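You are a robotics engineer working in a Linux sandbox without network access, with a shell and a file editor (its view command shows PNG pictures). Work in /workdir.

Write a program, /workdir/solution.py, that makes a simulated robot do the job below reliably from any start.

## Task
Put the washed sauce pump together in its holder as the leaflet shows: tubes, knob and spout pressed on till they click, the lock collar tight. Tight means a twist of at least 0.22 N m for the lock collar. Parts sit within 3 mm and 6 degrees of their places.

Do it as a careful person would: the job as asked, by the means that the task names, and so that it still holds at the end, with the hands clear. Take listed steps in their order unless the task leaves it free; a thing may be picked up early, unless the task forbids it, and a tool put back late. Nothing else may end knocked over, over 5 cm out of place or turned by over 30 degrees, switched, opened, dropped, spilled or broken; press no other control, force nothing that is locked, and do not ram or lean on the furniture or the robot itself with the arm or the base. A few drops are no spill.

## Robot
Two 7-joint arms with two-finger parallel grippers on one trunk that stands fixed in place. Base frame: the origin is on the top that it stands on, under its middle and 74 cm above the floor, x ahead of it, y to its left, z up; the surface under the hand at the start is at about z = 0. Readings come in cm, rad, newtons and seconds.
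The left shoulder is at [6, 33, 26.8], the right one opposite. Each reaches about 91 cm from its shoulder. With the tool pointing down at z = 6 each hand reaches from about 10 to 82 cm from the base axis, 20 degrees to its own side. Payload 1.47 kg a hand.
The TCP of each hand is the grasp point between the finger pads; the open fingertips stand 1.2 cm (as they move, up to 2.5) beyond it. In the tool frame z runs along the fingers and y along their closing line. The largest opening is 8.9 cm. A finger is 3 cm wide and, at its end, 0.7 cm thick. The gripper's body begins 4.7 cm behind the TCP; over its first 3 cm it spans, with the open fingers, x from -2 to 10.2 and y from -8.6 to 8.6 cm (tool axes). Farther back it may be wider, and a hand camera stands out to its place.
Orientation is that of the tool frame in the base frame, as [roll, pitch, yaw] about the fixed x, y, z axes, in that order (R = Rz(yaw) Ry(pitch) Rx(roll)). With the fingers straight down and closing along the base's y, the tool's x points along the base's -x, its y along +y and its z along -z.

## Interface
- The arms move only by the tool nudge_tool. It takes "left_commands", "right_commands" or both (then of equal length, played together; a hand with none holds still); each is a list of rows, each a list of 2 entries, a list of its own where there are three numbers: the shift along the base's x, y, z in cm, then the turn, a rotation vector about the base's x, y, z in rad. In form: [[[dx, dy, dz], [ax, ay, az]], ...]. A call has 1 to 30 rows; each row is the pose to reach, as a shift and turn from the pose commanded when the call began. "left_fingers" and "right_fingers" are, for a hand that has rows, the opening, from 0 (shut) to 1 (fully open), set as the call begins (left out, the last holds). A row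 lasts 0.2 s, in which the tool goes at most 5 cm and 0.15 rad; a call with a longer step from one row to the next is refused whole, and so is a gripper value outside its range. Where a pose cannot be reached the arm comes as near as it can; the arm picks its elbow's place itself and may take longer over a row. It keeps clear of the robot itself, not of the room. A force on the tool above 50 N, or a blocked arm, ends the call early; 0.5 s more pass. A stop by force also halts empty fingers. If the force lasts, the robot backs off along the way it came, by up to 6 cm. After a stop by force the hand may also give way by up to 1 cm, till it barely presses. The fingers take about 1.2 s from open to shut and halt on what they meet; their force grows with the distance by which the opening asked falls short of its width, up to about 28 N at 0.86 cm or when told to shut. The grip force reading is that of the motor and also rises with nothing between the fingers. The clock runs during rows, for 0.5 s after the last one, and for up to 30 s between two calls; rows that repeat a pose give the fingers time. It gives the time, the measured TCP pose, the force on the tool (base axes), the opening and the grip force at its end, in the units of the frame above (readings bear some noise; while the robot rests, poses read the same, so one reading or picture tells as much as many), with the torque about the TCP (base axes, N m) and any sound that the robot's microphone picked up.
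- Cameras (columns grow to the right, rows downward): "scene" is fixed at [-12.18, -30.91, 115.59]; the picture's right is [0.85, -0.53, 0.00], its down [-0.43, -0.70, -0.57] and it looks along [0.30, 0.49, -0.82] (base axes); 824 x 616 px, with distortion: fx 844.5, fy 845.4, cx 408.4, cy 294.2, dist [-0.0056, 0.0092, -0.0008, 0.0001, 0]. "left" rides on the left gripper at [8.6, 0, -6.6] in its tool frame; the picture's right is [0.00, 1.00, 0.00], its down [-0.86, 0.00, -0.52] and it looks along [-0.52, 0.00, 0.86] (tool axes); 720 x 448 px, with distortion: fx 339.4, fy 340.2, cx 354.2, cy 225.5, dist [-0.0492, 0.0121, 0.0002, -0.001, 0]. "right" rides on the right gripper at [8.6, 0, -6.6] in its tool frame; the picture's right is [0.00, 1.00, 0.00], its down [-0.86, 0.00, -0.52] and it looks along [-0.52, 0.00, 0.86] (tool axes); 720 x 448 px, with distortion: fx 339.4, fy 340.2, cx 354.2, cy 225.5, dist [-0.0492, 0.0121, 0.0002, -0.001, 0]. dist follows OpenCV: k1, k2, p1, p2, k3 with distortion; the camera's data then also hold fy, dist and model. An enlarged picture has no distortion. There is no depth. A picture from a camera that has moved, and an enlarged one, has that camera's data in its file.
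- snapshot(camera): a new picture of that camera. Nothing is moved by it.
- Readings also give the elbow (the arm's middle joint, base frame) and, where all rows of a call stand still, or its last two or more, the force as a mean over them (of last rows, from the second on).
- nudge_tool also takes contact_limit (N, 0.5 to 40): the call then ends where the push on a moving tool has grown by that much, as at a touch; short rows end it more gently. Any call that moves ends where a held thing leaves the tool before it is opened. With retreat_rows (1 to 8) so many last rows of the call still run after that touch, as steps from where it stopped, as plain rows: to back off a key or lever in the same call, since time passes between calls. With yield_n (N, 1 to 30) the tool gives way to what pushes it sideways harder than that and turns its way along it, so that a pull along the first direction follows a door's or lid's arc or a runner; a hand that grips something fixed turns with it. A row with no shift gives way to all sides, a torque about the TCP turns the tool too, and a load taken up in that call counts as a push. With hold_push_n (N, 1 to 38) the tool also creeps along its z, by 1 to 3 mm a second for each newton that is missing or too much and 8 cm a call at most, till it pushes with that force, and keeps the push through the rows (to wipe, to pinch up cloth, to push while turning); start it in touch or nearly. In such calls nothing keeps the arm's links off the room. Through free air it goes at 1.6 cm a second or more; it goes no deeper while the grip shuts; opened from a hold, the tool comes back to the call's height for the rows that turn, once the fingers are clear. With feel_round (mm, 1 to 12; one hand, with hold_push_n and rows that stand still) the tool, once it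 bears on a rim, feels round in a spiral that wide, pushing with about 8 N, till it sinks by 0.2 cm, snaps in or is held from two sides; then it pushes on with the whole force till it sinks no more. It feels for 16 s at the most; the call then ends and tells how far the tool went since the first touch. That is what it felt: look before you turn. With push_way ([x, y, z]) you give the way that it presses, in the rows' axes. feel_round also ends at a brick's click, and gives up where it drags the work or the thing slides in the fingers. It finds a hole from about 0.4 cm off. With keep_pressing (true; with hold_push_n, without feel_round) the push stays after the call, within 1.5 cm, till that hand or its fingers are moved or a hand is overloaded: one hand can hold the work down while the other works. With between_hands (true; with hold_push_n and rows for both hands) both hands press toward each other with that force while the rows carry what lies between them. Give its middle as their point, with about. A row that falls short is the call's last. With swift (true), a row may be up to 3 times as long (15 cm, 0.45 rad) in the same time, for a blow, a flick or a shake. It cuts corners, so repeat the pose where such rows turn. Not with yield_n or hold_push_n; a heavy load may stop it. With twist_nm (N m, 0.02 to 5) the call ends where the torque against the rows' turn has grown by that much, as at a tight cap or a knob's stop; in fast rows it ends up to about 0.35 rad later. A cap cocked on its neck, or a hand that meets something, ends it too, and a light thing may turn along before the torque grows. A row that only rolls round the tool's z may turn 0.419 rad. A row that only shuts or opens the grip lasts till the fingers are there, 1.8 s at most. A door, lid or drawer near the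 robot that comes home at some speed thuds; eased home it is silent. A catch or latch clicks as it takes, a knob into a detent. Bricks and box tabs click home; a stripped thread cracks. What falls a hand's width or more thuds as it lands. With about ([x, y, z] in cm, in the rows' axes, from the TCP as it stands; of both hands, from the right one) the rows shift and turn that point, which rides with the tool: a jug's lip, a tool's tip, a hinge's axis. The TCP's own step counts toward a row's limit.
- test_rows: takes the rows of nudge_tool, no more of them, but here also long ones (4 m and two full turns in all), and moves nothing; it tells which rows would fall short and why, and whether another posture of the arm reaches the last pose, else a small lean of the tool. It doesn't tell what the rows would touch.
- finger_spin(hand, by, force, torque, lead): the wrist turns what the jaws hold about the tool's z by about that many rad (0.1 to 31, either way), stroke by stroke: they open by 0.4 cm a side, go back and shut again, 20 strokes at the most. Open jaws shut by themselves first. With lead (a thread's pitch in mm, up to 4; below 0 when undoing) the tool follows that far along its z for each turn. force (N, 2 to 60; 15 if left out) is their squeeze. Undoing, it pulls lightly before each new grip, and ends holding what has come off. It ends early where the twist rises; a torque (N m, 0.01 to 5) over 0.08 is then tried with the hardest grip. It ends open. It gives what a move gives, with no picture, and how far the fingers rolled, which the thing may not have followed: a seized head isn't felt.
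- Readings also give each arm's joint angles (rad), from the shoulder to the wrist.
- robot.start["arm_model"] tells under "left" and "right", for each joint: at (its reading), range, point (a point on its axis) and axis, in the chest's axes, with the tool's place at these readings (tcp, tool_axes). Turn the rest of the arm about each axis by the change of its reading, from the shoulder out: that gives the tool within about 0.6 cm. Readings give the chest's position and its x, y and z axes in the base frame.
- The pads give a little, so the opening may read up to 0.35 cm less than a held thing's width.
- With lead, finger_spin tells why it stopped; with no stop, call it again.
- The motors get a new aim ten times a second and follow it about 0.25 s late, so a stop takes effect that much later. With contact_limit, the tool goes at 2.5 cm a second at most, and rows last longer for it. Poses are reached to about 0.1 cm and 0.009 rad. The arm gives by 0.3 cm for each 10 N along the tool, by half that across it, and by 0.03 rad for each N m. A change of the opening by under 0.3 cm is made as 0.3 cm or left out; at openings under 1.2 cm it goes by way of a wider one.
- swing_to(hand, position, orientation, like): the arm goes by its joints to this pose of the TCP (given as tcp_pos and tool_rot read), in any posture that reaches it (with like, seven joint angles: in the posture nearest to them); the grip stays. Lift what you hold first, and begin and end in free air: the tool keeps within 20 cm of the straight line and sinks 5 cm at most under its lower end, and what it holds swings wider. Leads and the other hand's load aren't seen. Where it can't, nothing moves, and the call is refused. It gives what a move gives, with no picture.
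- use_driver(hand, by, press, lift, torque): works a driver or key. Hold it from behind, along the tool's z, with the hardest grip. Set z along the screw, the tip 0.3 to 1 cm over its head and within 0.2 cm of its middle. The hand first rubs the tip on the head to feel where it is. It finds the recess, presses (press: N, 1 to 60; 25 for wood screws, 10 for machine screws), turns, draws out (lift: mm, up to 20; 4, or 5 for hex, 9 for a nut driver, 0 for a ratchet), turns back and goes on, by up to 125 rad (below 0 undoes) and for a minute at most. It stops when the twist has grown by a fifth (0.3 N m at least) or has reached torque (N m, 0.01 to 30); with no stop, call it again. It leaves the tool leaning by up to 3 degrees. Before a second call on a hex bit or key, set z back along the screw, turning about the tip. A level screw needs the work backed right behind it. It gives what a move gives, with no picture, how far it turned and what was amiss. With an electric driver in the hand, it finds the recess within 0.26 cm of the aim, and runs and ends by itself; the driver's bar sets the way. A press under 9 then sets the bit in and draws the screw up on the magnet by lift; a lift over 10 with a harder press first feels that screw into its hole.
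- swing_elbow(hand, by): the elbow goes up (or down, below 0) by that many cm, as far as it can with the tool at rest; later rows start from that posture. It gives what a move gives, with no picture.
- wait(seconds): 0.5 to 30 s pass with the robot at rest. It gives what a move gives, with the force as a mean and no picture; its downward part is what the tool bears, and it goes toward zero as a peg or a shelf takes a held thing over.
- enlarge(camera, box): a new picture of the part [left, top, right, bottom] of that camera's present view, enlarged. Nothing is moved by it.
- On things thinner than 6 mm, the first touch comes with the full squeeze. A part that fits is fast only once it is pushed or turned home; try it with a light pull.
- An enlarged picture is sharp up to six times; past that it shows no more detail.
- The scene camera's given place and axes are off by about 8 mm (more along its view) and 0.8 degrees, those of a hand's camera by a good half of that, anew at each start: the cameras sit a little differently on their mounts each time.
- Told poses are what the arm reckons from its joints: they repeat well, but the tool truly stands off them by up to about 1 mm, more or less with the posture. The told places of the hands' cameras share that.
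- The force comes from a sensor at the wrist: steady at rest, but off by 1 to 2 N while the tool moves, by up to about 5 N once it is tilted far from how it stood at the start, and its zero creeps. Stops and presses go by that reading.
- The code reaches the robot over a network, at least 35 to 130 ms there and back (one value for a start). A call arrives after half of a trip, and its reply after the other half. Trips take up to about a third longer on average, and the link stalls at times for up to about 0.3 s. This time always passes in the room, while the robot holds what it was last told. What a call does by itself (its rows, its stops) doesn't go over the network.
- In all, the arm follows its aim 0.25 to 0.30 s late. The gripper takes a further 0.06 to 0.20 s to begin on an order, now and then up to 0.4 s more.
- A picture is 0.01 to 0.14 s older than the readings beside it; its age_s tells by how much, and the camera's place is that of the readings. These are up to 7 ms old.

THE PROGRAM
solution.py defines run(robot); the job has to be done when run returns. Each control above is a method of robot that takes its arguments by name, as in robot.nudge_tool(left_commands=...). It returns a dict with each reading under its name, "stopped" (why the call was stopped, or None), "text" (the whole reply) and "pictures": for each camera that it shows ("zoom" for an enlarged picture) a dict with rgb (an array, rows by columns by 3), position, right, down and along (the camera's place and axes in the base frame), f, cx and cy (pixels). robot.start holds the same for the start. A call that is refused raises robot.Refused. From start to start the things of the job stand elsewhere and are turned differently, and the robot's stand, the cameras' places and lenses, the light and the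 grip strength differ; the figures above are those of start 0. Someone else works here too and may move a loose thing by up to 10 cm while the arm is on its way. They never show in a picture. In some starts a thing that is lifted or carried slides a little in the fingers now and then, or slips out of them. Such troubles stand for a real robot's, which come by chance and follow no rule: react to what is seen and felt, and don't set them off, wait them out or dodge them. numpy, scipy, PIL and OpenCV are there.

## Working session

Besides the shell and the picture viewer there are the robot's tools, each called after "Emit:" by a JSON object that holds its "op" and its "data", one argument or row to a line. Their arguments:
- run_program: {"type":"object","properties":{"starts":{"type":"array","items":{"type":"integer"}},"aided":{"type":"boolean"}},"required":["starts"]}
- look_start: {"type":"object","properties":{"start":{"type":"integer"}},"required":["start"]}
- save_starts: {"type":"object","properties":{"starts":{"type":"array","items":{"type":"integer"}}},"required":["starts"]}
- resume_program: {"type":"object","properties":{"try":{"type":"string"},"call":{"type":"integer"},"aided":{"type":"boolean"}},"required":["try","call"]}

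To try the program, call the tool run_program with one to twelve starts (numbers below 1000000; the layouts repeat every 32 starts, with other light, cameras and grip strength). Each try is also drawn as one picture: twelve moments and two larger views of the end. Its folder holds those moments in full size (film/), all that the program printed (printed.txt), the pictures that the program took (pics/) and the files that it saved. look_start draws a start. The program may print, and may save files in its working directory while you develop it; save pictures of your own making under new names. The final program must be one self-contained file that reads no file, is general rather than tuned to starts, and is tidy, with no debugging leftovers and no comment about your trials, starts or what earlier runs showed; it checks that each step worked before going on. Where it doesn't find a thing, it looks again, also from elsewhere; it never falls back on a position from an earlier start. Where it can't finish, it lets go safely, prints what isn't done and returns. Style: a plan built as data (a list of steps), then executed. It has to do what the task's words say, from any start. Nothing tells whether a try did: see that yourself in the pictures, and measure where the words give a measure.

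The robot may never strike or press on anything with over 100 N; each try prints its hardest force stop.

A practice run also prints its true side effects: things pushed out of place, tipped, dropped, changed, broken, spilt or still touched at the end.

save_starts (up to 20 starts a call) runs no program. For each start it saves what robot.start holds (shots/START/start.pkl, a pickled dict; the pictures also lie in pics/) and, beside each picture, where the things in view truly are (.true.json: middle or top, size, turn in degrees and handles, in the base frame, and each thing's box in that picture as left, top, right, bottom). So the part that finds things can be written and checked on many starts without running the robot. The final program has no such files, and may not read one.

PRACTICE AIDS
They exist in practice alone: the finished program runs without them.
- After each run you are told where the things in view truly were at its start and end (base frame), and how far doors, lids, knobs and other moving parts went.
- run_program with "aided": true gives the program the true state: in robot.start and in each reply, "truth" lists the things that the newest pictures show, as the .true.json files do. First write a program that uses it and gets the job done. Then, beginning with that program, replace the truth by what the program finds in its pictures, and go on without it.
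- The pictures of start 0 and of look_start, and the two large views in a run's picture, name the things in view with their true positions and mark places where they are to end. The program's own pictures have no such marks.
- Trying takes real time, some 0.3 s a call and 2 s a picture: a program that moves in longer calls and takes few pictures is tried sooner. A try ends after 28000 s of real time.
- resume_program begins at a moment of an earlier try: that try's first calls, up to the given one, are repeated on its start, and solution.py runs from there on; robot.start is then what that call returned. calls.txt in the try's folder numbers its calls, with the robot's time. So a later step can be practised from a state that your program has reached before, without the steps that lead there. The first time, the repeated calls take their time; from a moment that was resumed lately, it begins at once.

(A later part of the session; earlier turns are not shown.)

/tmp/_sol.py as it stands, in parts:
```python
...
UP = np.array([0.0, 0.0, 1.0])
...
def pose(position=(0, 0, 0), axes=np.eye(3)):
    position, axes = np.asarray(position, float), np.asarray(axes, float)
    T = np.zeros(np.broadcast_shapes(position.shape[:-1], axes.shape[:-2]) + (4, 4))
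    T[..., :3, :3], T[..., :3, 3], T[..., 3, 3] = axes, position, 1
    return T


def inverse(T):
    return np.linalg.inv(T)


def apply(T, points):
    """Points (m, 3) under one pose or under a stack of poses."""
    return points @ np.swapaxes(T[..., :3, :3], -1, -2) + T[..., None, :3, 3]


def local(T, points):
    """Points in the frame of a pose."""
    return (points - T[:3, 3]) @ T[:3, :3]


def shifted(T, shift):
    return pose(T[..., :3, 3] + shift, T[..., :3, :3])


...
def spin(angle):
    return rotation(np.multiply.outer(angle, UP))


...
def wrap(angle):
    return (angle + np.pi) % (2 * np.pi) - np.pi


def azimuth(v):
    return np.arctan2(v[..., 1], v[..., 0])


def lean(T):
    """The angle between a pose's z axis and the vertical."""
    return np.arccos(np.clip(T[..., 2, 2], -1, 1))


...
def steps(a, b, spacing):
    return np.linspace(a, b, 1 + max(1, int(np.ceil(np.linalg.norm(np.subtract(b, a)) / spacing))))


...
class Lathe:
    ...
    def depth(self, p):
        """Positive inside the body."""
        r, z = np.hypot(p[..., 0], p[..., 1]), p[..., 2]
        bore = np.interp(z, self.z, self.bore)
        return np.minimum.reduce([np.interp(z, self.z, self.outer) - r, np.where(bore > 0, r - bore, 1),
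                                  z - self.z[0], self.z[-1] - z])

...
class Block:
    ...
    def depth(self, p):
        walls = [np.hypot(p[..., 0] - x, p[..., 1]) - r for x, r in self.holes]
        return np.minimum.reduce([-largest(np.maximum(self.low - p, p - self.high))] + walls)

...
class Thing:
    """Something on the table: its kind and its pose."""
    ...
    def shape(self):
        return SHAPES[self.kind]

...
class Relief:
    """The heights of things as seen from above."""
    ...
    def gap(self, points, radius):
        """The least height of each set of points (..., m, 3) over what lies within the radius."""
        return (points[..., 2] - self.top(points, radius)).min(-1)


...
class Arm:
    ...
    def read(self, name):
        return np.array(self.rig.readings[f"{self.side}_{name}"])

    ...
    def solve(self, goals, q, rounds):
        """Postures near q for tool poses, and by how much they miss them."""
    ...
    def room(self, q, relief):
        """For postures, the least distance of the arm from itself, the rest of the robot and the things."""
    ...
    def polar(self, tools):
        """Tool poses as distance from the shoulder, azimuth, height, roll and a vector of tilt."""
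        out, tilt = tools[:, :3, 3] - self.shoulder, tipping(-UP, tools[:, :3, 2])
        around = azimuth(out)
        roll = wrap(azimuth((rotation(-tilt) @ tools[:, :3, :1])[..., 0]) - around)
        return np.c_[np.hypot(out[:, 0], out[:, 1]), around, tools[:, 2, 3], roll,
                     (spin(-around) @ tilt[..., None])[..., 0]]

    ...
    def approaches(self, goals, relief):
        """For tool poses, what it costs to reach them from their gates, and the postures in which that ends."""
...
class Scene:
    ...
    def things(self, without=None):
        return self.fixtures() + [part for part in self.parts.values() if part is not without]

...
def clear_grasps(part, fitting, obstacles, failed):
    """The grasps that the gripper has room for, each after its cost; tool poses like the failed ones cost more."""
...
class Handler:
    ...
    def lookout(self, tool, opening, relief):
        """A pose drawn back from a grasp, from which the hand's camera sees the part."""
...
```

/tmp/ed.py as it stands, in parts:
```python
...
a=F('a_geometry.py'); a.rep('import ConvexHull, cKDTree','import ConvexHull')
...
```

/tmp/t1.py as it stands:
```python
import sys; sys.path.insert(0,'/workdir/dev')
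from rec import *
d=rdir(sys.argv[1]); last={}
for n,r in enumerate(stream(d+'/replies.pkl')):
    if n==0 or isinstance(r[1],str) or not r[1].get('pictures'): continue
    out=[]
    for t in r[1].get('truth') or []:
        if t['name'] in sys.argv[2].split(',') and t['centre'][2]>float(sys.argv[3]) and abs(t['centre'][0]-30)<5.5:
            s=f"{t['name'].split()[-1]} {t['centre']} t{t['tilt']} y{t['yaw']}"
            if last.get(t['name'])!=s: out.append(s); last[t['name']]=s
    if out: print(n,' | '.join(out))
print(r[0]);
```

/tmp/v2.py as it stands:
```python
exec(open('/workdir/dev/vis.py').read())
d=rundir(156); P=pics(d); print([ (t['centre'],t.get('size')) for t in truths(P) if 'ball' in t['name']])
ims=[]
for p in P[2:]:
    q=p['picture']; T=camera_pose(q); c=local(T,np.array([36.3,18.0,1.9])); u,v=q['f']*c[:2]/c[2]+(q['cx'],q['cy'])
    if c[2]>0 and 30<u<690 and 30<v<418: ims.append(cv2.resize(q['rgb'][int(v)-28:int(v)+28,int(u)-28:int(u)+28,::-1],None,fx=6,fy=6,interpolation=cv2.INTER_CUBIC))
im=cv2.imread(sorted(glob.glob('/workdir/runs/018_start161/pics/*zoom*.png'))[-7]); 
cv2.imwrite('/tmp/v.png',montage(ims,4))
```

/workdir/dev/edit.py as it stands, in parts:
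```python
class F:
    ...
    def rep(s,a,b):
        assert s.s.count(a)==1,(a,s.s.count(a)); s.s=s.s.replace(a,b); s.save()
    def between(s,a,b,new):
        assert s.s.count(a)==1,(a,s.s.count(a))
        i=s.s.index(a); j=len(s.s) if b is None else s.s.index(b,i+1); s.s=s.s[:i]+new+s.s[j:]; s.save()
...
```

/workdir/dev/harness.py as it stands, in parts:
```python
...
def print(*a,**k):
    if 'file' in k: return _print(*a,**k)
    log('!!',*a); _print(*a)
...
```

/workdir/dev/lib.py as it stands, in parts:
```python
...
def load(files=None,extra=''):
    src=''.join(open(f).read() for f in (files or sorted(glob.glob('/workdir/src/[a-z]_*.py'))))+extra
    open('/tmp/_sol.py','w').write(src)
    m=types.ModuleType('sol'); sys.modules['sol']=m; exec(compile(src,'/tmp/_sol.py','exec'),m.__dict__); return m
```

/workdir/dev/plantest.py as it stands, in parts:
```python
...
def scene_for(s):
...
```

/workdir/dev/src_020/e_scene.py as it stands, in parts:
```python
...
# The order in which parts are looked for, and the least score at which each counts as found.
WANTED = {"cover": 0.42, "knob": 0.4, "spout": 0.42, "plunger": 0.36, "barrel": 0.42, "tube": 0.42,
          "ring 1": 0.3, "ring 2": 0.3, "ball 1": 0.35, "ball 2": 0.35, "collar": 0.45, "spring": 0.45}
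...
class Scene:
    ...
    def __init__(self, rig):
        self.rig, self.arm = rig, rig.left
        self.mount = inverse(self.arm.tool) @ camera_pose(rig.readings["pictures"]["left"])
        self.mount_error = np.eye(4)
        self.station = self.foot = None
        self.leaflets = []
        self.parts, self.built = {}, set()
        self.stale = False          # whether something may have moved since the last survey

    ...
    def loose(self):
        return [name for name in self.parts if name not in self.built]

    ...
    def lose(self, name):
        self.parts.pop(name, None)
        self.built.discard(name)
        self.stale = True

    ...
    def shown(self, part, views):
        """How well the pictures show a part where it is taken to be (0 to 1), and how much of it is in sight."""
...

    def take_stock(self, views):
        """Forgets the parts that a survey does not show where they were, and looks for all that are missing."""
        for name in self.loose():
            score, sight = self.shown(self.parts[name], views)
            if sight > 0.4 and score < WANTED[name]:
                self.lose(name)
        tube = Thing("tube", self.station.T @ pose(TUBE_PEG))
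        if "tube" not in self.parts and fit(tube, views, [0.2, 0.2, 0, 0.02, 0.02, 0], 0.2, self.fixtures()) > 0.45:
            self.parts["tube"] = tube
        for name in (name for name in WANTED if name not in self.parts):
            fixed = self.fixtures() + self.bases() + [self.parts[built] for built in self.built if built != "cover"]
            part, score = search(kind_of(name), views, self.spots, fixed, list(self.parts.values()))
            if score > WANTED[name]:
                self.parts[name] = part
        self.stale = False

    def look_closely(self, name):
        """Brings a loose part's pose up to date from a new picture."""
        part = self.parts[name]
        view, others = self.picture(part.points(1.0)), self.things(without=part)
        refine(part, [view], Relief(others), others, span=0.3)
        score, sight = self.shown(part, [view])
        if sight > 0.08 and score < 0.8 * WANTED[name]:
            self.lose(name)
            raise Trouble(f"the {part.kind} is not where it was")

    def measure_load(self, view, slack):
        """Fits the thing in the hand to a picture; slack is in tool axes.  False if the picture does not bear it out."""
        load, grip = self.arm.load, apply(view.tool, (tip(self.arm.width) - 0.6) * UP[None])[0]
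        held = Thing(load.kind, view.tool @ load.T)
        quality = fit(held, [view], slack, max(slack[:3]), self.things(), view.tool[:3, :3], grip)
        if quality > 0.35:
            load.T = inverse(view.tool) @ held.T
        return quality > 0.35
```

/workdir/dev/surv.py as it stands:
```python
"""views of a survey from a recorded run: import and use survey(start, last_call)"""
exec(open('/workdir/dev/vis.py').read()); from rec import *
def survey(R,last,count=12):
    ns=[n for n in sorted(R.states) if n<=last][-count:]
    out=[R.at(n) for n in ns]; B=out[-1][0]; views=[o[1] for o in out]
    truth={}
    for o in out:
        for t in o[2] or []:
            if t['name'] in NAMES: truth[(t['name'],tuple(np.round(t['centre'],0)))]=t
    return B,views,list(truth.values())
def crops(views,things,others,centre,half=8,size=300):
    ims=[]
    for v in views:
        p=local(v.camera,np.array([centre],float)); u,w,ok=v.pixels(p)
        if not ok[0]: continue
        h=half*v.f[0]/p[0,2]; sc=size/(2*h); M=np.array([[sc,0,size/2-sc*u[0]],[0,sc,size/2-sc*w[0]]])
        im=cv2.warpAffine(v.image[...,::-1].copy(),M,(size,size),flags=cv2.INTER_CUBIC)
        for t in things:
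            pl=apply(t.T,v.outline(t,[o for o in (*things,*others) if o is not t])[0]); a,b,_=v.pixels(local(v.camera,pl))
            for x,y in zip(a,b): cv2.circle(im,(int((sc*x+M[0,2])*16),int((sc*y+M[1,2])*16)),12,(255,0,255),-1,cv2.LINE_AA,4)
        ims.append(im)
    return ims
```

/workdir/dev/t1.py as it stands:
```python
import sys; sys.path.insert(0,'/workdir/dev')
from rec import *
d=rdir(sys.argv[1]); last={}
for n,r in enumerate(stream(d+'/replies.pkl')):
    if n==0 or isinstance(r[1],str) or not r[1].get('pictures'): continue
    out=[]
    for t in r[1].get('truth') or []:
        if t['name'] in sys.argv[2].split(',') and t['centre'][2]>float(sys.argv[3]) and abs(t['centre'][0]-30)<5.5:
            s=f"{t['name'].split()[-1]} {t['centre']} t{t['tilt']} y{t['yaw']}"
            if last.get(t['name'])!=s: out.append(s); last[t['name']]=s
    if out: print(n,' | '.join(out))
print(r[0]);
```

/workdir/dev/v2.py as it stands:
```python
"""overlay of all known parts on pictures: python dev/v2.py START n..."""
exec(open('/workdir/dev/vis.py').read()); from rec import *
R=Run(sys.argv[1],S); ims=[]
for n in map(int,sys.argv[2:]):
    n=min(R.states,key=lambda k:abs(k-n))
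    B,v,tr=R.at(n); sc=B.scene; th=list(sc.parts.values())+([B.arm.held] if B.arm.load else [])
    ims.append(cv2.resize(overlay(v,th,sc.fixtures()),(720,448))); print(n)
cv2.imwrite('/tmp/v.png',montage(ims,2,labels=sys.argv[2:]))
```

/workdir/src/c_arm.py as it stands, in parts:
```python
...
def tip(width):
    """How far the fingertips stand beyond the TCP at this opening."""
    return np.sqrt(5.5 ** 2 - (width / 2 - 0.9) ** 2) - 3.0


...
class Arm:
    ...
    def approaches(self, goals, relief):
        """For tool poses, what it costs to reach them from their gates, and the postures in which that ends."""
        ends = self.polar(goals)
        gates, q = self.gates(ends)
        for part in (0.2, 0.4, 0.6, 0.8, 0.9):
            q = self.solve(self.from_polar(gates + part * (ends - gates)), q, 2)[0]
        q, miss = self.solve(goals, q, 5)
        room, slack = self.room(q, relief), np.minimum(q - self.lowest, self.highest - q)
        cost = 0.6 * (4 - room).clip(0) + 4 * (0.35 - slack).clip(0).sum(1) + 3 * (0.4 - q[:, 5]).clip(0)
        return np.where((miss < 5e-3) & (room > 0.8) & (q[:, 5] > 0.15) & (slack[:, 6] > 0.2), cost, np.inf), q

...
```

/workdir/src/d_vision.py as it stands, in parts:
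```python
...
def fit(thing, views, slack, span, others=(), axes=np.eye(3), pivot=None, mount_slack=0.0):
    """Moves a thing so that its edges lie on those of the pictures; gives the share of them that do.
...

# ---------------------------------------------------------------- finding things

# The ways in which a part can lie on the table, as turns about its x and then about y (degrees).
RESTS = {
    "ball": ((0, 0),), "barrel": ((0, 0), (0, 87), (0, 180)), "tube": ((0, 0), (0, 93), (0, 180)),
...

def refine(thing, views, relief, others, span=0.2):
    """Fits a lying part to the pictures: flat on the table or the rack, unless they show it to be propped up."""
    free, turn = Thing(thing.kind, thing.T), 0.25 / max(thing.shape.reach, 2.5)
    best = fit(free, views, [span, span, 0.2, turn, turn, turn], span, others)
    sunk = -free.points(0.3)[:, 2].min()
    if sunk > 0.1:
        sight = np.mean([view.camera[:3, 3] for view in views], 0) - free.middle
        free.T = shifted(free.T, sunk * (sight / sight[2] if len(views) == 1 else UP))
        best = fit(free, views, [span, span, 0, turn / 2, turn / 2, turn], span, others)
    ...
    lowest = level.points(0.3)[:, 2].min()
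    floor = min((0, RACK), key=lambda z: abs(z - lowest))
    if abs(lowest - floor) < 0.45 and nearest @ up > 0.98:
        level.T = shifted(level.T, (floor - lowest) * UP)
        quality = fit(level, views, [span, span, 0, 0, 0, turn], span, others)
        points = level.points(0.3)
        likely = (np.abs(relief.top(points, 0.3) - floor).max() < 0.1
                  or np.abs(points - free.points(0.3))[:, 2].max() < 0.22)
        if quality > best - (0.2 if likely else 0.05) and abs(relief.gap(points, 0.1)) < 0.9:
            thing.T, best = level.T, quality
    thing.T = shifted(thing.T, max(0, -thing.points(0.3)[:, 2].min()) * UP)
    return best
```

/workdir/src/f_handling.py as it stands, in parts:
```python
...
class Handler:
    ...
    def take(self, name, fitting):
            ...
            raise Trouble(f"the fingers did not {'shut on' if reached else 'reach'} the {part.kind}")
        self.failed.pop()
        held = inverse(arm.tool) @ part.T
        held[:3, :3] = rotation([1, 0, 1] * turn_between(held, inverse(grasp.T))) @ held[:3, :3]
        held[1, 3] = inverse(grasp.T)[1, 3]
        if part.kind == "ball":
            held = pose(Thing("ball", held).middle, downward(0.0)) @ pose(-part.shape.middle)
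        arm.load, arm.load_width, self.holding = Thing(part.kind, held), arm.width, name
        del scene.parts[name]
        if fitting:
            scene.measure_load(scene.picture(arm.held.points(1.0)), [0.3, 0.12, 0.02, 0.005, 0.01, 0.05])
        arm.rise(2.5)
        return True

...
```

```bash
cd /workdir && sed -n '/== press_on spout/,$p' runs/022_start175/log.txt | grep -v -E "snapshot|SEARCH|enlarge" | cut -c1-165 | awk 'NR<42 || NR>108' 
```

```text
== press_on spout call 1127 cpu 122
1128 t1582 nul 1 fingers=0.54 p 29.96 33.72 24.36 r 3.138 0.0 -1.569 F 0.3 0.2 -0.5 M -0.03 0.04 0.0 w 4.68  
1130 t1585 nul 14  p 42.19 11.25 9.84 r 3.138 0.002 -1.899 F 0.9 0.4 -0.2 M -0.07 0.12 -0.01 w 4.68  
  APPROACH spout True w 2.8 open 4.8 tilt 0
  fit spout q 0.75 moved [ 0.05  0.05 -0.04] [ 0.3 -0.1 -0.2] at [41.33  8.6   1.51] lean 0.3 err [-0.07  0.2  -0.09] tilt 0
  fit spout q 0.75 moved [-0.01 -0.02 -0.  ] [0. 0. 0.] at [41.32  8.59  1.55] lean 0.0 err [-0.08  0.19 -0.05] tilt 0
  shown spout 0.67 sight 0.70 views 1
1133 t1589 nul 2 limit=4 p 42.22 11.3 5.86 r 3.138 0.003 -1.897 F 0.4 0.1 -0.6 M -0.02 0.05 -0.01 w 4.68  
1134 t1591 nul 7 limit=4 p 42.24 11.26 3.39 r 3.138 0.003 -1.897 F 0.2 0.2 -0.5 M -0.04 0.04 -0.02 w 4.68  
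1135 t1592 nul 1 fingers=0.2 p 42.23 11.26 3.39 r 3.138 0.003 -1.897 F 0.0 -0.1 0.0 M 0.0 0.03 -0.01 w 2.8  
  fit spout q 0.64 moved [-0.12 -0.16 -0.01] [ 0.1 -0.1  2. ] at [41.27  8.61  1.53] lean 0.2 err [-0.03  0.21 -0.07] tilt 0
1138 t1594 nul 1  p 42.17 11.29 5.89 r 3.138 0.003 -1.899 F 0.0 0.1 -0.7 M -0.01 0.0 0.01 w 2.8  
1140 t1598 nul 13  p 26.5 28.99 20.97 r 3.14 0.005 -1.6 F 0.4 0.2 -0.6 M -0.04 0.06 0.0 w 2.77  
  fit spout q 0.60 moved [ 0.09  0.   -0.05] [ 0.7 -0.   1.7] at [26.49 26.17 19.12] lean 1.1 err [-0.21  0.17  0.02] tilt 1
  fit tube q 0.69 moved [0.03 0.01 0.  ] [-0.6 -0.  -0. ] at [29.9  28.75  8.6 ] lean 0.2 err [-0.1   0.25 -0.  ] tilt 0
1143 t1600 nul 3  p 30.09 29.0 20.8 r 3.14 -0.009 -1.634 F 0.1 0.2 -0.6 M -0.04 0.01 0.0 w 2.77  
  LINEUP spout [0. 0. 0.] held [29.92 28.81 17.4 ] targets [29.91 28.77] load y 0.15
1144 t1602 nul 4 limit=3 p 30.07 28.97 19.9 r 3.14 -0.009 -1.632 F 0.6 -0.2 -0.8 M 0.01 0.08 0.0 w 2.77  
1145 t1603 nul 4 limit=3 p 30.07 28.96 19.12 r 3.14 -0.009 -1.632 F 0.8 0.2 -0.5 M -0.04 0.12 0.0 w 2.77  
1146 t1604 nul 3 limit=3 p 30.05 28.96 18.49 r 3.14 -0.009 -1.632 F 0.3 0.2 -0.7 M -0.05 0.04 0.0 w 2.77  
1147 t1606 nul 11 limit=3 p 30.08 28.93 17.99 r 3.14 -0.009 -1.632 F -0.1 0.2 0.4 M -0.05 0.05 -0.01 w 2.77 row 4: touch 
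1148 t1607 nul 3  p 30.1 28.93 17.99 r 3.14 -0.011 -1.632 F -0.2 0.1 2.3 M -0.06 0.08 0.0 w 2.77  
1149 t1608 nul 3  p 30.11 28.93 17.99 r 3.14 -0.011 -1.634 F -1.5 0.4 4.5 M -0.06 0.12 -0.02 w 2.77  
1150 t1609 nul 3  p 30.1 28.95 17.98 r 3.141 -0.014 -1.632 F -1.1 -1.0 6.2 M -0.13 0.09 -0.01 w 2.77  
1151 t1610 nul 3  p 30.1 28.93 17.98 r -3.14 -0.012 -1.632 F -1.2 0.8 10.0 M -0.11 0.1 -0.02 w 2.77  
  LOWER spout False height 1.33 held [29.94 28.73] trim [ 0.05 -0.01  0.  ]
1152 t1611 nul 2  p 26.56 29.02 20.93 r 3.14 -0.007 -1.634 F 0.4 0.4 -0.6 M -0.06 0.05 0.0 w 2.77  
  fit spout q 0.54 moved [-0.01 -0.03 -0.17] [ 1.6 -0.1 -0.1] at [26.48 26.17 18.91] lean 1.8 err [-0.52  0.07  0.01] tilt 5
  fit tube q 0.60 moved [ 0.02 -0.02  0.  ] [-0.  -0.2 -0. ] at [29.92 28.73  8.6 ] lean 0.3 err [-0.08  0.23 -0.  ] tilt 0
1155 t1614 nul 3  p 30.14 29.09 20.9 r 3.14 -0.037 -1.628 F 0.6 -0.1 -0.5 M 0.01 0.08 -0.01 w 2.77  
  LINEUP spout [0. 0. 0.] held [29.97 28.81 17.41] targets [29.91 28.76] load y 0.15
1156 t1615 nul 4 limit=3 p 30.14 29.05 19.96 r 3.138 -0.037 -1.627 F 0.4 0.1 -0.4 M -0.01 0.04 0.0 w 2.77  
1157 t1617 nul 4 limit=3 p 30.08 29.08 19.19 r 3.138 -0.037 -1.628 F 0.1 0.2 -0.8 M -0.04 0.02 0.0 w 2.77  
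1158 t1618 nul 3 limit=3 p 30.12 29.09 18.56 r 3.14 -0.037 -1.627 F 0.3 0.1 -0.1 M -0.03 0.04 -0.01 w 2.77  
1159 t1619 nul 11 limit=3 p 30.08 29.01 18.03 r 3.138 -0.037 -1.628 F 0.3 0.1 0.2 M 0.0 0.09 -0.01 w 2.77 row 4: touch 
1160 t1620 nul 3  p 30.1 29.01 18.03 r 3.14 -0.038 -1.628 F -0.2 0.1 2.4 M -0.04 0.07 0.0 w 2.77  
1161 t1622 nul 3  p 30.11 29.01 18.03 r 3.14 -0.038 -1.628 F -1.4 0.4 4.6 M -0.06 0.11 -0.03 w 2.77  
1162 t1623 nul 3  p 30.08 29.01 18.03 r -3.14 -0.04 -1.627 F 0.4 0.5 5.6 M -0.08 0.05 -0.01 w 2.77  
1163 t1624 nul 3  p 30.09 29.01 18.02 r -3.14 -0.042 -1.627 F -0.7 0.9 9.8 M -0.13 0.15 -0.03 w 2.77  
  LOWER spout False height 1.28 held [29.93 28.71] trim [-0.03 -0.06  0.  ]
1164 t1625 nul 3  p 26.52 29.14 21.08 r -3.14 -0.037 -1.628 F 0.3 0.1 -0.7 M -0.02 0.05 0.0 w 2.77  
1226 t1697 nul 3  p 30.06 28.64 16.67 r 3.14 -0.011 -1.632 F -0.4 0.0 2.1 M 0.07 0.06 0.0 w 2.77  
1227 t1698 nul 3  p 30.03 28.69 16.66 r 3.14 -0.012 -1.632 F 0.0 -0.7 4.1 M 0.03 0.11 0.0 w 2.77  
1228 t1699 nul 3  p 30.02 28.72 16.68 r 3.14 -0.014 -1.632 F -1.4 -1.9 8.4 M 0.01 0.17 -0.01 w 2.77  
1229 t1700 nul 3  p 30.05 28.68 16.66 r 3.14 -0.014 -1.63 F -2.3 0.2 14.4 M 0.06 0.29 -0.01 w 2.77  
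1230 t1701 nul 1  p 30.01 28.73 16.72 r 3.138 -0.014 -1.632 F -0.4 -1.8 -0.7 M -0.07 0.08 -0.01 w 2.77  
1231 t1702 nul 1 fingers=0.45 p 30.01 28.73 16.72 r 3.138 -0.014 -1.632 F 0.4 0.2 -0.3 M -0.03 0.04 -0.01 w 3.95  
1232 t1704 nul 3  p 30.03 28.73 24.39 r 3.14 -0.014 -1.634 F 0.3 0.3 -0.8 M -0.05 0.05 -0.01 w 3.95  
1233 t1705 nul 1 fingers=0.0 p 30.05 28.74 24.38 r 3.14 -0.014 -1.632 F 0.4 0.2 -0.6 M -0.04 0.06 -0.01 w 0.0  
1234 t1706 nul 3  p 29.83 28.68 20.23 r 3.14 0.002 -1.566 F 0.3 0.0 -0.4 M -0.02 0.05 0.01 w 0.0  
1235 t1709 nul 10 limit=3 p 29.86 28.61 18.87 r 3.14 0.002 -1.567 F -0.2 0.0 0.1 M -0.01 0.02 0.0 w 0.0 row 9: touch 
1236 t1710 nul 3  p 29.89 28.59 18.86 r -3.142 0.0 -1.567 F -1.3 0.1 3.7 M -0.07 0.07 -0.01 w 0.0  
1237 t1711 nul 3  p 29.89 28.61 18.85 r -3.14 -0.002 -1.567 F -2.3 -1.0 7.2 M -0.08 0.1 0.0 w 0.0  
1238 t1712 nul 3  p 29.87 28.62 18.85 r -3.136 -0.002 -1.566 F -1.2 -0.7 10.4 M -0.05 0.07 0.0 w 0.0  
1239 t1713 nul 3  p 29.87 28.58 18.84 r -3.133 -0.002 -1.566 F -0.9 0.9 14.0 M -0.01 0.13 0.0 w 0.0  
1240 t1715 nul 3  p 29.86 28.58 18.83 r -3.131 -0.003 -1.566 F -1.2 0.4 17.7 M -0.03 0.12 0.01 w 0.0  
1241 t1716 nul 3  p 29.81 28.59 18.74 r -3.127 -0.003 -1.565 F -0.1 0.3 19.4 M -0.01 0.1 0.0 w 0.0  {'heard': 'snap'}
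1242 t1717 nul 1  p 29.82 28.6 18.75 r 3.142 0.002 -1.567 F 0.0 0.6 0.5 M -0.03 0.07 -0.01 w 0.0  
1243 t1718 nul 2  p 29.78 28.67 24.32 r -3.14 0.002 -1.567 F 0.4 0.0 -0.5 M -0.01 0.06 -0.01 w 0.0  
1244 t1719 nul 1 fingers=0.56 p 29.8 28.67 24.31 r 3.142 0.002 -1.567 F 0.1 0.1 -0.4 M -0.02 0.01 -0.01 w 5.01  
  fit spout q 0.57 moved [-0.02  0.07 -0.  ] [-0.1 -0.1 -1.9] at [29.83 25.85 14.8 ] lean 0.1 err [-0.47  0.05 -0.  ] tilt 0
  shown spout 0.46 sight 0.70 views 1
1247 t1722 nul 1 fingers=0.65 p 29.8 28.68 24.31 r 3.142 0.002 -1.567 F 0.3 0.0 -0.3 M -0.01 0.04 -0.01 w 5.8  
1248 t1723 nul 2  p 29.82 28.65 30.07 r -3.14 0.002 -1.567 F 0.5 0.1 -0.5 M -0.02 0.07 0.01 w 5.8  
!! the pump is put together
END cpu 125
```

```bash
cd /workdir && python dev/t1.py 175 "swivel spout,outlet tube,pump cover" 8 | tail -14; python dev/v2.py 175 1141 1153 1213 1248
```

```text
820 tube [30.0, 28.6, 8.6] t0 y-105.0
907 cover [29.9, 36.6, 21.0] t0 y-90.0
951 cover [29.9, 31.6, 10.9] t0 y-90.0 | tube [29.9, 28.6, 8.6] t0 y-105.0
1040 cover [30.0, 31.5, 10.9] t0 y-93.0 | tube [30.0, 28.5, 8.6] t0 y-106.0
1059 cover [30.0, 31.6, 10.9] t1 y-93.0
1083 cover [30.0, 31.6, 10.9] t0 y-93.0
1127 cover [30.0, 31.5, 10.9] t0 y-93.0
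1142 spout [26.7, 26.0, 19.1] t1 y-85.0
1154 cover [30.0, 31.5, 10.9] t0 y-92.0 | spout [27.0, 26.1, 18.9] t5 y-81.0
1166 spout [27.0, 26.2, 19.1] t3 y-81.0
1202 spout [26.7, 26.1, 19.2] t1 y-85.0
1214 spout [26.8, 26.1, 19.2] t0 y-84.0
1246 spout [30.3, 25.8, 14.8] t0 y-84.0
nudge_tool
1142
1154
1214
1246
```

View /tmp/v.png

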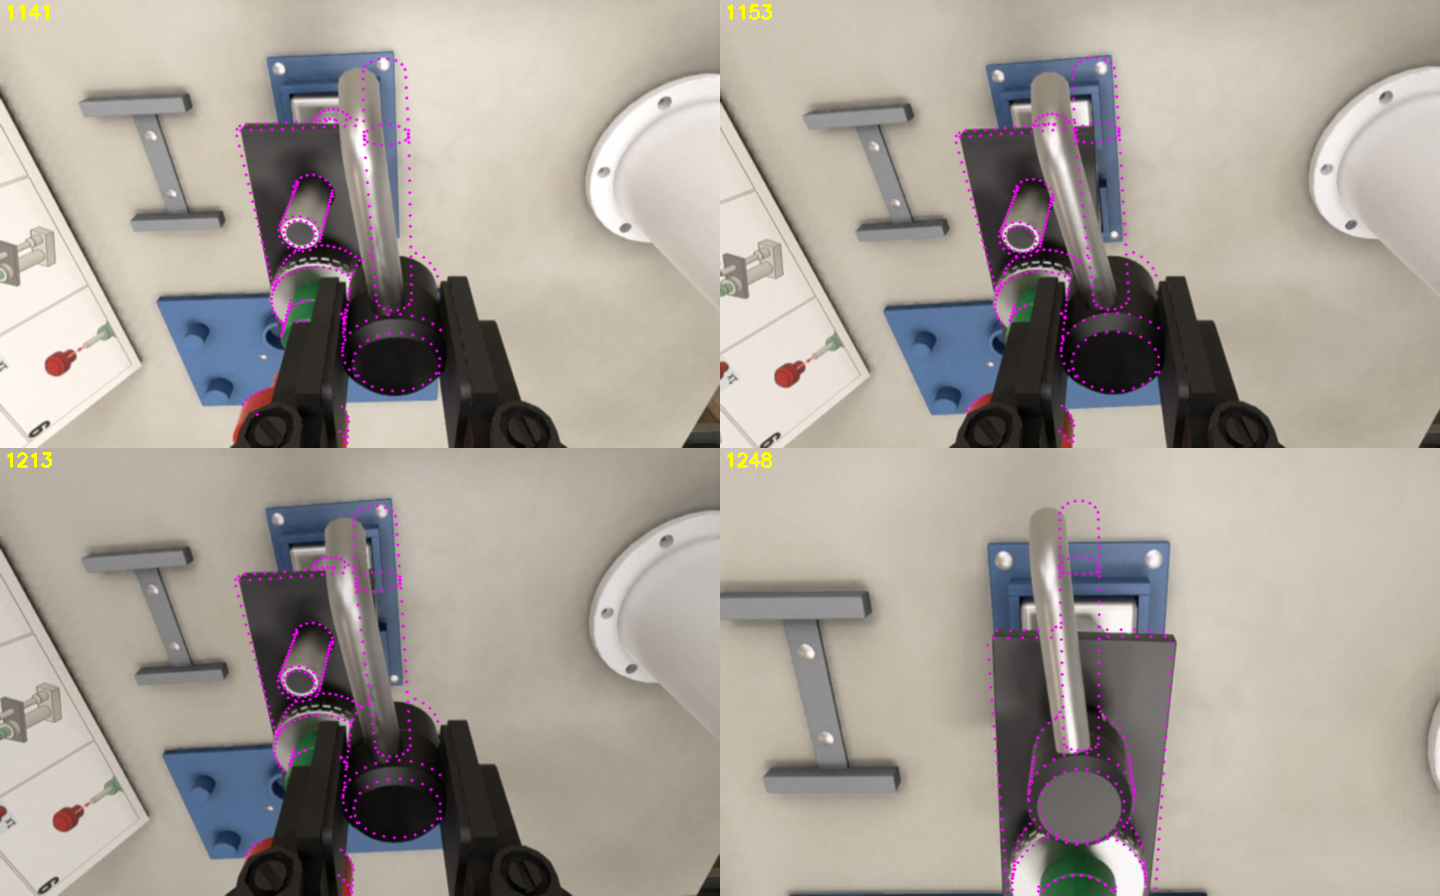

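```bash
cd /workdir && sed -n '1,/== press_on barrel/p' runs/022_start175/log.txt | grep -E "APPROACH|^==|!!|SEARCH cover|fit cover|limit=7|test" | cut -c1-150 | awk 'NR>3' | head -70
```

```text
== clear_foot the foot call 61 cpu 39
  APPROACH barrel False w 3.6 open 5.4 tilt 31
== drop_in ball 1 call 80 cpu 41
  APPROACH ball True w 1.3 open 3.3 tilt 0
== drop_in ball 2 call 106 cpu 43
  APPROACH ball True w 1.3 open 3.3 tilt 0
== lay_ready cover call 131 cpu 44
  APPROACH cover False None
137 t208 nul 25 limit=7 p 47.29 38.85 3.97 r -3.086 0.591 -1.656 F 1.0 1.2 -0.3 M -0.04 0.09 0.11 w 0.0 row 21: touch 
142 test left left hand would fall short: row 14, 15, 16, 17, 18, 19 (row 14: joint 7 at its end (1 is at the shoulder); short by 0.2 cm and 1.204 rad
  SEARCH cover 0.61 [47.1  32.76  1.04] lean 6.5 err [-0.2   0.16 -0.26] tilt 14
  APPROACH cover False None
207 t298 nul 25 limit=7 p 47.4 39.63 3.37 r -2.974 0.31 -1.489 F 1.0 1.9 -0.3 M -0.06 0.04 0.02 w 0.0 row 13: touch 
212 test left left hand would fall short: row 14, 15, 16, 17, 18 (row 14: joint 7 at its end (1 is at the shoulder); short by 0.2 cm and 0.995 rad; an
  SEARCH cover 0.78 [47.04 32.76  1.33] lean 14.4 err [-0.06  0.16  0.03] tilt 14
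  APPROACH cover False None
274 test left left hand would fall short: row 14, 15 (row 14: joint 2, 7 at its end (1 is at the shoulder); short by 0.2 cm and 0.297 rad; another pos
281 t391 nul 25 limit=7 p 48.5 39.46 3.14 r 2.962 0.139 -2.696 F 1.9 2.3 0.3 M -0.02 0.12 0.04 w 0.0 row 11: touch 
286 test left left hand would fall short: row 13, 14, 15, 16, 17, 18, 19, 20, 21, 22 (row 13: joint 7 at its end (1 is at the shoulder); short by 0.3 
  SEARCH cover 0.77 [46.89 32.75  1.37] lean 14.3 err [-0.11  0.15  0.07] tilt 14
  APPROACH cover False None
354 t485 nul 25 limit=7 p 48.25 28.59 3.24 r 3.053 0.262 1.827 F 0.7 -0.9 -0.4 M 0.1 0.07 -0.02 w 0.0 row 18: touch 
  SEARCH cover 0.79 [46.35 35.53  1.14] lean 15.2 err [-0.05  0.13  0.04] tilt 15
  APPROACH cover False None
420 t569 nul 26 limit=7 p 45.64 36.0 4.27 r -2.859 -0.255 0.859 F 0.2 0.3 0.3 M -0.08 0.01 0.03 w 0.0  
433 test left left hand would fall short: row 13, 14, 15, 16, 17, 18, 19 (row 13: the arm would meet the robot's body; short by 0.2 cm and 1.222 rad; 
  SEARCH cover 0.78 [48.59 30.12  1.11] lean 13.3 err [-0.01  0.22  0.01] tilt 13
  APPROACH cover False None
487 t658 nul 25 limit=7 p 48.06 29.91 3.16 r 2.792 0.4 1.351 F 0.7 -0.9 -1.1 M 0.04 0.03 -0.04 w 0.0  
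!! lay_ready cover: the cover could not be laid ready
== lay_ready cover call 489 cpu 79
500 test left left hand would fall short: row 13, 14, 15, 16, 17, 18, 19 (row 13: the arm would meet the robot's body; short by 0.2 cm and 1.222 rad; 
  SEARCH cover 0.80 [48.93 36.96  1.04] lean 13.4 err [-0.07  0.16  0.04] tilt 13
  APPROACH cover False None
  APPROACH tube False w 1.6 open 3.6 tilt 0
  APPROACH cover False None
576 t774 nul 25 limit=7 p 48.95 36.4 3.07 r -2.983 0.117 2.876 F 0.1 -0.6 -0.1 M 0.07 0.03 -0.01 w 0.0  
  SEARCH cover 0.78 [48.92 43.17  0.91] lean 8.9 err [-0.08  0.17  0.01] tilt 8
  APPROACH cover False w 2.3 open 4.1 tilt 13
  fit cover q 0.85 moved [ 0.04  0.09 -0.07] [ 0.2 -0.6  0. ] at [48.96 43.26  0.85] lean 8.4 err [-0.04  0.26 -0.05] tilt 8
  fit cover q 0.38 moved [ 0.02 -0.03  0.  ] [-0.  -0.  -0.7] at [48.98 43.23  1.2 ] lean 0.0 err [-0.02  0.23  0.3 ] tilt 8
  fit cover q 0.89 moved [ 0.02 -0.08 -0.08] [-0.  -0.1 -0.3] at [46.27 66.51  1.89] lean 0.1 err [-0.13  0.11 -0.11] tilt 0
  fit cover q 0.95 moved [-0.11  0.13 -0.08] [ 0.2 -0.1  0.2] at [46.4  66.61  0.32] lean 0.2 err [-0.1   0.11 -0.08] tilt 0
  fit cover q 0.88 moved [0.04 0.05 0.  ] [ 0.  -0.   0.1] at [46.43 66.66  0.4 ] lean 0.0 err [-0.07  0.16  0.  ] tilt 0
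== lay_ready barrel call 656 cpu 95
== lay_ready plunger call 656 cpu 95
  APPROACH plunger False w 2.9 open 4.1 tilt 9
  APPROACH plunger False w 1.0 open 3.0 tilt 51
== lay_ready spring call 699 cpu 101
  APPROACH spring False w 2.5 open 4.5 tilt 30
== lay_ready tube call 720 cpu 107
== lay_ready collar call 720 cpu 107
== lay_ready ring 1 call 720 cpu 107
== lay_ready ring 2 call 720 cpu 107
== lay_ready knob call 720 cpu 107
== lay_ready spout call 720 cpu 107
  APPROACH spout False w 2.8 open 4.8 tilt 0
== press_on barrel call 743 cpu 110
```

```bash
cd /workdir && grep -n -B14 "barrel is not where" runs/022_start173/log.txt | cut -c1-165; grep -A45 "barrel is not where" runs/022_start173/log.txt | grep SEARCH
```

```text
236-244 t332 nul 1 fingers=0.29 p 14.5 11.94 3.1 r -3.141 0.47 -0.871 F -1.4 0.1 -0.4 M 0.04 -0.15 -0.07 w 3.6  
237-245 t333 nul 1  p 14.45 11.99 5.65 r -3.141 0.47 -0.871 F -1.2 -0.2 -2.5 M 0.08 -0.11 -0.08 w 3.6  
238-247 t338 nul 19  p 12.81 -15.25 7.18 r 3.137 -1.048 0.442 F 1.6 -0.4 -2.5 M 0.09 -0.01 0.12 w 3.6  
239-249 enlarge camera=left box=[139, 169, 586, 447]
240-  fit barrel q 0.78 moved [ 0.03  0.12 -0.15] [-0.2 -0.3 -0. ] at [ 13.74 -14.99   6.28] lean 0.4 err [-0.06 -0.19 -0.12] tilt 0
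241-250 t340 nul 1  p 12.83 -15.32 7.01 r 3.14 -1.045 0.438 F 1.5 -0.2 -2.5 M 0.08 -0.01 0.11 w 3.6  
242-251 t342 nul 10 limit=2.5 p 12.75 -15.36 5.66 r 3.14 -1.045 0.438 F 1.4 0.2 -0.9 M 0.08 -0.01 0.08 w 3.6 row 9: touch 
243-252 t344 nul 1 fingers=0.58 p 12.75 -15.36 5.65 r 3.14 -1.045 0.438 F 1.5 -0.1 -1.2 M 0.08 -0.03 0.09 w 5.2  
244-253 t345 nul 3  p 9.71 -16.77 10.15 r -3.131 -1.047 0.429 F 1.4 -0.3 -1.7 M 0.14 -0.09 0.11 w 5.2  
245-255 enlarge camera=left box=[209, 171, 504, 355]
246-  fit barrel q 0.38 moved [ 0.19  0.13 -0.29] [ 1.2 -1.2  0. ] at [ 13.92 -14.66   4.66] lean 1.7 err [ 0.12  0.24 -0.34] tilt 0
247-  fit barrel q 0.37 moved [ 0.07  0.08 -0.  ] [ 1.  -0.5  0.1] at [ 13.88 -14.64   5.  ] lean 2.8 err [0.08 0.26 0.  ] tilt 0
248-  fit barrel q 0.33 moved [-0.03 -0.12  0.  ] [-0.   0.  -0.1] at [ 13.85 -14.76   4.95] lean 0.0 err [ 0.05  0.14 -0.05] tilt 0
249-  shown barrel 0.30 sight 0.56 views 1
250:!! lay_ready barrel: the barrel is not where it was
  SEARCH barrel 0.64 [ 13.66 -15.14   4.95] lean 0.0 err [-0.14 -0.24 -0.05] tilt 0
```

```bash
cd /workdir && python - <<'EOF'
import sys; sys.argv=['x']
src=open('/workdir/dev/plantest.py').read().split("if __name__")[0]
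exec(src)
B=scene_for(143); sc=B.scene; H=B.handler; a=B.arm
sc.parts['barrel'].T=pose((20,60,0))
part=sc.parts['cover']; print(a.lowest,a.highest)
for tube in (1,):
    if tube: sc.parts['tube'].T=pose((10,60,0))
    cg=clear_grasps(part,False,sc.things(without=part),[]); rel=Relief(sc.things())
    for c,g in cg:
        tool=part.T@g.T; G=np.array([H.lookout(tool,g.opening,rel),shifted(tool,2.5*UP),tool])
        cost,q=a.approaches(G,rel); miss=a.solve(G,q,1)[1]
        print(round(c,1),g.width,tool[:3,3],'z',tool[:3,2],'roll',a.polar(G)[2,3].round(2),cost,'miss',miss.round(3),'room',a.room(q,rel),q[1])
EOF
```

```text
[-3.05 -2.02 -3.05 -0.05 -3.05 -1.66 -3.05] [3.05 2.06 3.05 3.16 3.05 3.11 3.05]
1.6 2.26 [48.08 42.22  3.8 ] z [ 0.03 -0.   -1.  ] roll 2.95 [inf inf inf] miss [0. 0. 0.] room [6.68 6.68 6.68] [-0.23  0.14  0.01  2.42  0.01  0.55  2.94]
2.1 2.26 [47.97 42.22  3.89] z [ 0.17  0.   -0.99] roll 2.95 [ inf  inf 0.97] miss [0. 0. 0.] room [6.68 6.68 6.68] [-0.23  0.09  0.01  2.54  0.1   0.34  2.86]
3.1 2.26 [47.39 42.2   3.96] z [ 0.5   0.01 -0.87] roll -0.19 [inf inf inf] miss [0. 0. 0.] room [6.67 6.67 6.67] [ 0.34  0.11 -0.4   2.53  1.91  0.06 -1.92]
1.6 6.26 [48.31 34.48  3.34] z [ 0.03 -0.   -1.  ] roll 3.13 [inf inf inf] miss [0.14 0.13 0.11] room [6.68 6.68 6.68] [ 0.    0.13 -0.04  2.45  0.01  0.53  2.99]
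2.1 6.26 [48.26 34.48  3.44] z [ 0.17  0.   -0.99] roll 3.13 [inf inf inf] miss [0.13 0.13 0.1 ] room [6.68 6.68 6.67] [-0.02  0.08 -0.01  2.57  0.01  0.31  2.99]
3.1 6.26 [47.84 34.47  3.57] z [ 0.5   0.01 -0.87] roll -0.01 [inf inf inf] miss [0. 0. 0.] room [6.67 6.67 6.66] [ 0.14  0.1  -0.22  2.83 -0.14 -0.31  0.11]
```

```bash
cd /workdir && cat > /tmp/ed.py <<'EOF'
import sys; sys.path.insert(0,'/workdir/dev')
from edit import F
d=F('d_vision.py')
d.rep('''

# ---------------------------------------------------------------- finding things
''','''

def fit_swivelled(thing, *arguments):
    """Like fit, but the spout, which turns easily about its hub, is tried from several turns."""
    turns = steps(-0.24, 0.24, 0.06) if thing.kind == "spout" else [0.0]
    tries = [Thing(thing.kind, thing.T @ pose(axes=spin(turn))) for turn in turns]
    qualities = [fit(tried, *arguments) for tried in tries]
    thing.T = tries[np.argmax(qualities)].T
    return max(qualities)


# ---------------------------------------------------------------- finding things
''')
d.rep('''def refine(thing, views, relief, others, span=0.2):''','''def clash(thing, others):
    """How deep a thing reaches into others."""
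    points = thing.points(0.3)
    return max(other.shape.depth(local(other.T, points)).max() for other in others)


def refine(thing, views, relief, others, span=0.2):''')
d.rep('''        if quality > best - (0.2 if likely else 0.05) and abs(relief.gap(points, 0.1)) < 0.9:''',
'''        if (quality > best - (0.2 if likely else 0.05) and relief.gap(points, 0.1) < 0.9
                and clash(level, others) < max(0.25, clash(free, others) + 0.1)):''')
e=F('e_scene.py')
e.rep('''        self.stale = False          # whether''','''        self.unfound = Counter()    # how often each part was looked for in vain since it was last in the hand
        self.stale = False          # whether''')
e.between('''    def take_stock(self, views):''','''        tube = Thing("tube"''','''    def least_score(self, name):
        """The score at which a part counts as seen: the lower, the longer it has been missed."""
        return WANTED[name] * max(0.88 ** self.unfound[name], 0.55)

    def take_stock(self, views):
        """Forgets the parts that a survey does not show where they were, and looks for all that are missing."""
        for name in self.loose():
            part, others = self.parts[name], self.things(without=self.parts[name])
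            score, sight = self.shown(part, views)
            if sight > 0.4 and score < WANTED[name] + 0.2:
                refine(part, views, Relief(others), others, span=0.3)
                if self.shown(part, views)[0] < self.least_score(name):
                    self.lose(name)
''')
e.rep('''            if score > WANTED[name]:
                self.parts[name] = part
''','''            if score > self.least_score(name):
                self.parts[name] = part
            else:
                self.unfound[name] += 1
''')
e.rep('''score < 0.8 * WANTED[name]:''','''score < 0.75 * self.least_score(name):''')
e.rep('''quality = fit(held, [view], slack,''','''quality = fit_swivelled(held, [view], slack,''')
e.rep('''"plunger": 0.36''','''"plunger": 0.32''')
f=F('f_handling.py')
f.rep('''        del scene.parts[name]
''','''        del scene.parts[name], scene.unfound[name]
''')
c=F('c_arm.py'); c.rep('(slack[:, 6] > 0.2)','(slack[:, 6] > 0.09)')
EOF
python /tmp/ed.py && cat > dev/spoutyaw.py <<'EOF'
exec(open('/workdir/dev/surv.py').read())
for s in sys.argv[1:]:
    R=Run(s,S)
    for n,st in R.states.items():
        if st['step']=='press_on spout' and (st['load'] or 'spout' in st['built']):
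            B,v,tr=R.at(n); sc=B.scene; t=[t for t in tr or [] if t['name']=='swivel spout']
            if not t: continue
            t=t[0]; out=[]
            for f in (fit,fit_swivelled):
                if st['load']:
                    th=Thing('spout',v.tool@B.arm.load.T); grip=apply(v.tool,(tip(2.8)-0.6)*UP[None])[0]
                    slack=[0.05, 0.03, 0.4, 0.005, 0.02, 0.02] if th.T[2,3]>5 else [0.3, 0.12, 0.02, 0.005, 0.01, 0.05]
                    q=f(th,[v],slack,max(slack[:3]),sc.things(),v.tool[:3,:3],grip)
                else:
                    th=Thing('spout',sc.parts['spout'].T); q=f(th,[v],[0.15,0.15,0.02,0.01,0.01,0.03],0.2,sc.things(without=sc.parts['spout']))
                out.append(f"q{q:.2f} yawerr {np.degrees(wrap(azimuth(th.T[:3,0])-np.radians(t['yaw']))):5.1f} y{(inverse(v.tool)@th.T)[1,3]:5.2f}")
            print(s,n,'held' if st['load'] else 'on  ',f"z{th.T[2,3]:4.1f} true-tool {np.degrees(wrap(np.radians(t['yaw'])-azimuth(v.tool[:3,0]))):5.1f} tilt {t['tilt']} |",' | '.join(out))
EOF
python dev/spoutyaw.py 160 161 164 167 168 170 171 173 175
python - <<'EOF'
exec(open('/workdir/dev/surv.py').read())
R=Run(172,S)
for last in (270,323,375,428):
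    B,views,truth=survey(R,last); sc=B.scene; t0=time.time()
    sc.take_stock(views); p=sc.parts.get('plunger'); print(last,round(time.time()-t0),sc.parts['cover'].middle,sc.shown(sc.parts['cover'],views),p and (p.middle,np.degrees(lean(p.T)),sc.shown(p,views)))
EOF
```

```text
160 959 held z 0.0 true-tool  -1.7 tilt 0 | q0.45 yawerr   2.1 y 0.14 | q0.59 yawerr  -0.0 y 0.14
160 964 held z17.6 true-tool  -1.7 tilt 0 | q0.77 yawerr   0.1 y 0.15 | q0.77 yawerr   0.1 y 0.15
160 998 on   z13.2 true-tool  -1.9 tilt 0 | q0.74 yawerr  -0.1 y-0.56 | q0.74 yawerr  -0.1 y-0.56
161 644 held z-0.0 true-tool   1.6 tilt 1 | q0.59 yawerr  -0.0 y 0.16 | q0.59 yawerr  -0.1 y 0.16
161 649 held z17.6 true-tool   1.7 tilt 1 | q0.74 yawerr  -0.2 y 0.16 | q0.74 yawerr  -0.1 y 0.17
161 674 on   z13.2 true-tool  -0.0 tilt 0 | q0.76 yawerr  -0.5 y-0.48 | q0.76 yawerr  -0.5 y-0.48
164 1159 held z 0.0 true-tool  -0.1 tilt 0 | q0.63 yawerr   0.2 y-0.02 | q0.63 yawerr   0.2 y-0.02
164 1164 held z17.6 true-tool   0.3 tilt 0 | q0.72 yawerr  -0.3 y-0.02 | q0.72 yawerr  -0.3 y-0.02
164 1199 on   z13.3 true-tool  -0.1 tilt 0 | q0.78 yawerr   0.2 y 0.02 | q0.78 yawerr   0.2 y 0.02
167 890 held z-0.0 true-tool   1.6 tilt 0 | q0.69 yawerr  -0.2 y-0.04 | q0.69 yawerr  -0.2 y-0.04
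167 895 held z17.6 true-tool   1.3 tilt 0 | q0.80 yawerr   0.4 y-0.04 | q0.80 yawerr   0.4 y-0.04
167 930 on   z13.2 true-tool   0.0 tilt 0 | q0.77 yawerr  -0.1 y-0.03 | q0.77 yawerr  -0.1 y-0.03
168 706 held z-0.0 true-tool   0.3 tilt 0 | q0.64 yawerr  -0.3 y-0.02 | q0.64 yawerr  -0.3 y-0.02
168 711 held z17.6 true-tool  -0.2 tilt 0 | q0.74 yawerr   0.0 y-0.02 | q0.74 yawerr   0.0 y-0.02
168 747 on   z13.2 true-tool   0.9 tilt 0 | q0.76 yawerr  -0.5 y-0.01 | q0.76 yawerr  -0.5 y-0.01
170 1289 held z 0.0 true-tool   1.6 tilt 0 | q0.58 yawerr   0.3 y 0.10 | q0.58 yawerr   0.3 y 0.10
170 1294 held z17.5 true-tool   1.8 tilt 0 | q0.73 yawerr   0.3 y 0.11 | q0.73 yawerr   0.1 y 0.09
170 1320 on   z13.2 true-tool   0.0 tilt 0 | q0.72 yawerr  -0.0 y-0.06 | q0.72 yawerr  -0.0 y-0.06
171 526 held z-0.0 true-tool  -1.9 tilt 0 | q0.47 yawerr   3.9 y 0.10 | q0.61 yawerr  -0.2 y 0.11
171 531 held z17.6 true-tool  -1.5 tilt 1 | q0.73 yawerr  -0.3 y 0.12 | q0.73 yawerr  -0.3 y 0.12
171 559 on   z13.2 true-tool   0.4 tilt 0 | q0.73 yawerr  -0.5 y-0.10 | q0.73 yawerr  -0.5 y-0.10
173 709 held z 0.0 true-tool   1.6 tilt 1 | q0.41 yawerr  -4.3 y-0.14 | q0.63 yawerr  -0.0 y-0.13
173 714 held z17.6 true-tool   1.3 tilt 1 | q0.78 yawerr   0.0 y-0.15 | q0.78 yawerr   0.0 y-0.15
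173 748 on   z13.2 true-tool   0.1 tilt 0 | q0.77 yawerr   0.2 y 0.16 | q0.77 yawerr   0.1 y 0.16
175 1137 held z-0.0 true-tool   1.8 tilt 0 | q0.64 yawerr   0.2 y 0.16 | q0.64 yawerr   0.2 y 0.16
175 1142 held z17.6 true-tool   6.8 tilt 1 | q0.60 yawerr  -3.1 y 0.15 | q0.80 yawerr  -0.2 y 0.16
175 1154 held z17.4 true-tool  12.6 tilt 5 | q0.53 yawerr  -9.1 y 0.15 | q0.67 yawerr  -0.4 y 0.15
175 1166 held z17.7 true-tool  12.3 tilt 3 | q0.60 yawerr  -8.6 y 0.15 | q0.74 yawerr   0.1 y 0.15
175 1180 held z 1.5 true-tool  12.2 tilt 1 | q0.45 yawerr  -8.0 y 0.16 | q0.70 yawerr   0.2 y 0.16
175 1197 held z 0.0 true-tool   8.8 tilt 0 | q0.49 yawerr  -5.0 y 0.16 | q0.66 yawerr   0.1 y 0.15
175 1202 held z17.6 true-tool   8.9 tilt 1 | q0.62 yawerr  -5.1 y 0.16 | q0.75 yawerr   0.0 y 0.15
175 1214 held z17.6 true-tool   9.5 tilt 0 | q0.62 yawerr  -5.7 y 0.16 | q0.77 yawerr  -0.3 y 0.16
175 1246 on   z13.2 true-tool   5.8 tilt 0 | q0.57 yawerr  -7.7 y-0.06 | q0.80 yawerr  -0.0 y-0.06
270 5 [14.94  7.21  0.4 ] (np.float64(0.7523220125782171), 5.108391608391608) (array([18.05, 10.02,  1.31]), np.float64(92.14825657802166), (np.float64(0.3765455743747163), 6.1647727272727275))
323 5 [14.93  7.2   0.4 ] (np.float64(0.7289204332948571), 6.356643356643357) (array([18.07,  9.77,  1.56]), np.float64(91.78486936688326), (np.float64(0.35785094135575557), 6.545454545454546))
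375 5 [14.94  7.21  0.4 ] (np.float64(0.7587567538851747), 5.062937062937063) (array([17.97,  9.97,  1.42]), np.float64(90.38283570494804), (np.float64(0.36867709405679955), 6.1875))
428 5 [14.93  7.2   0.4 ] (np.float64(0.7322510292199209), 6.433566433566433) (array([18.09, 10.13,  1.38]), np.float64(91.07934380435506), (np.float64(0.35821188995475906), 6.5))
```

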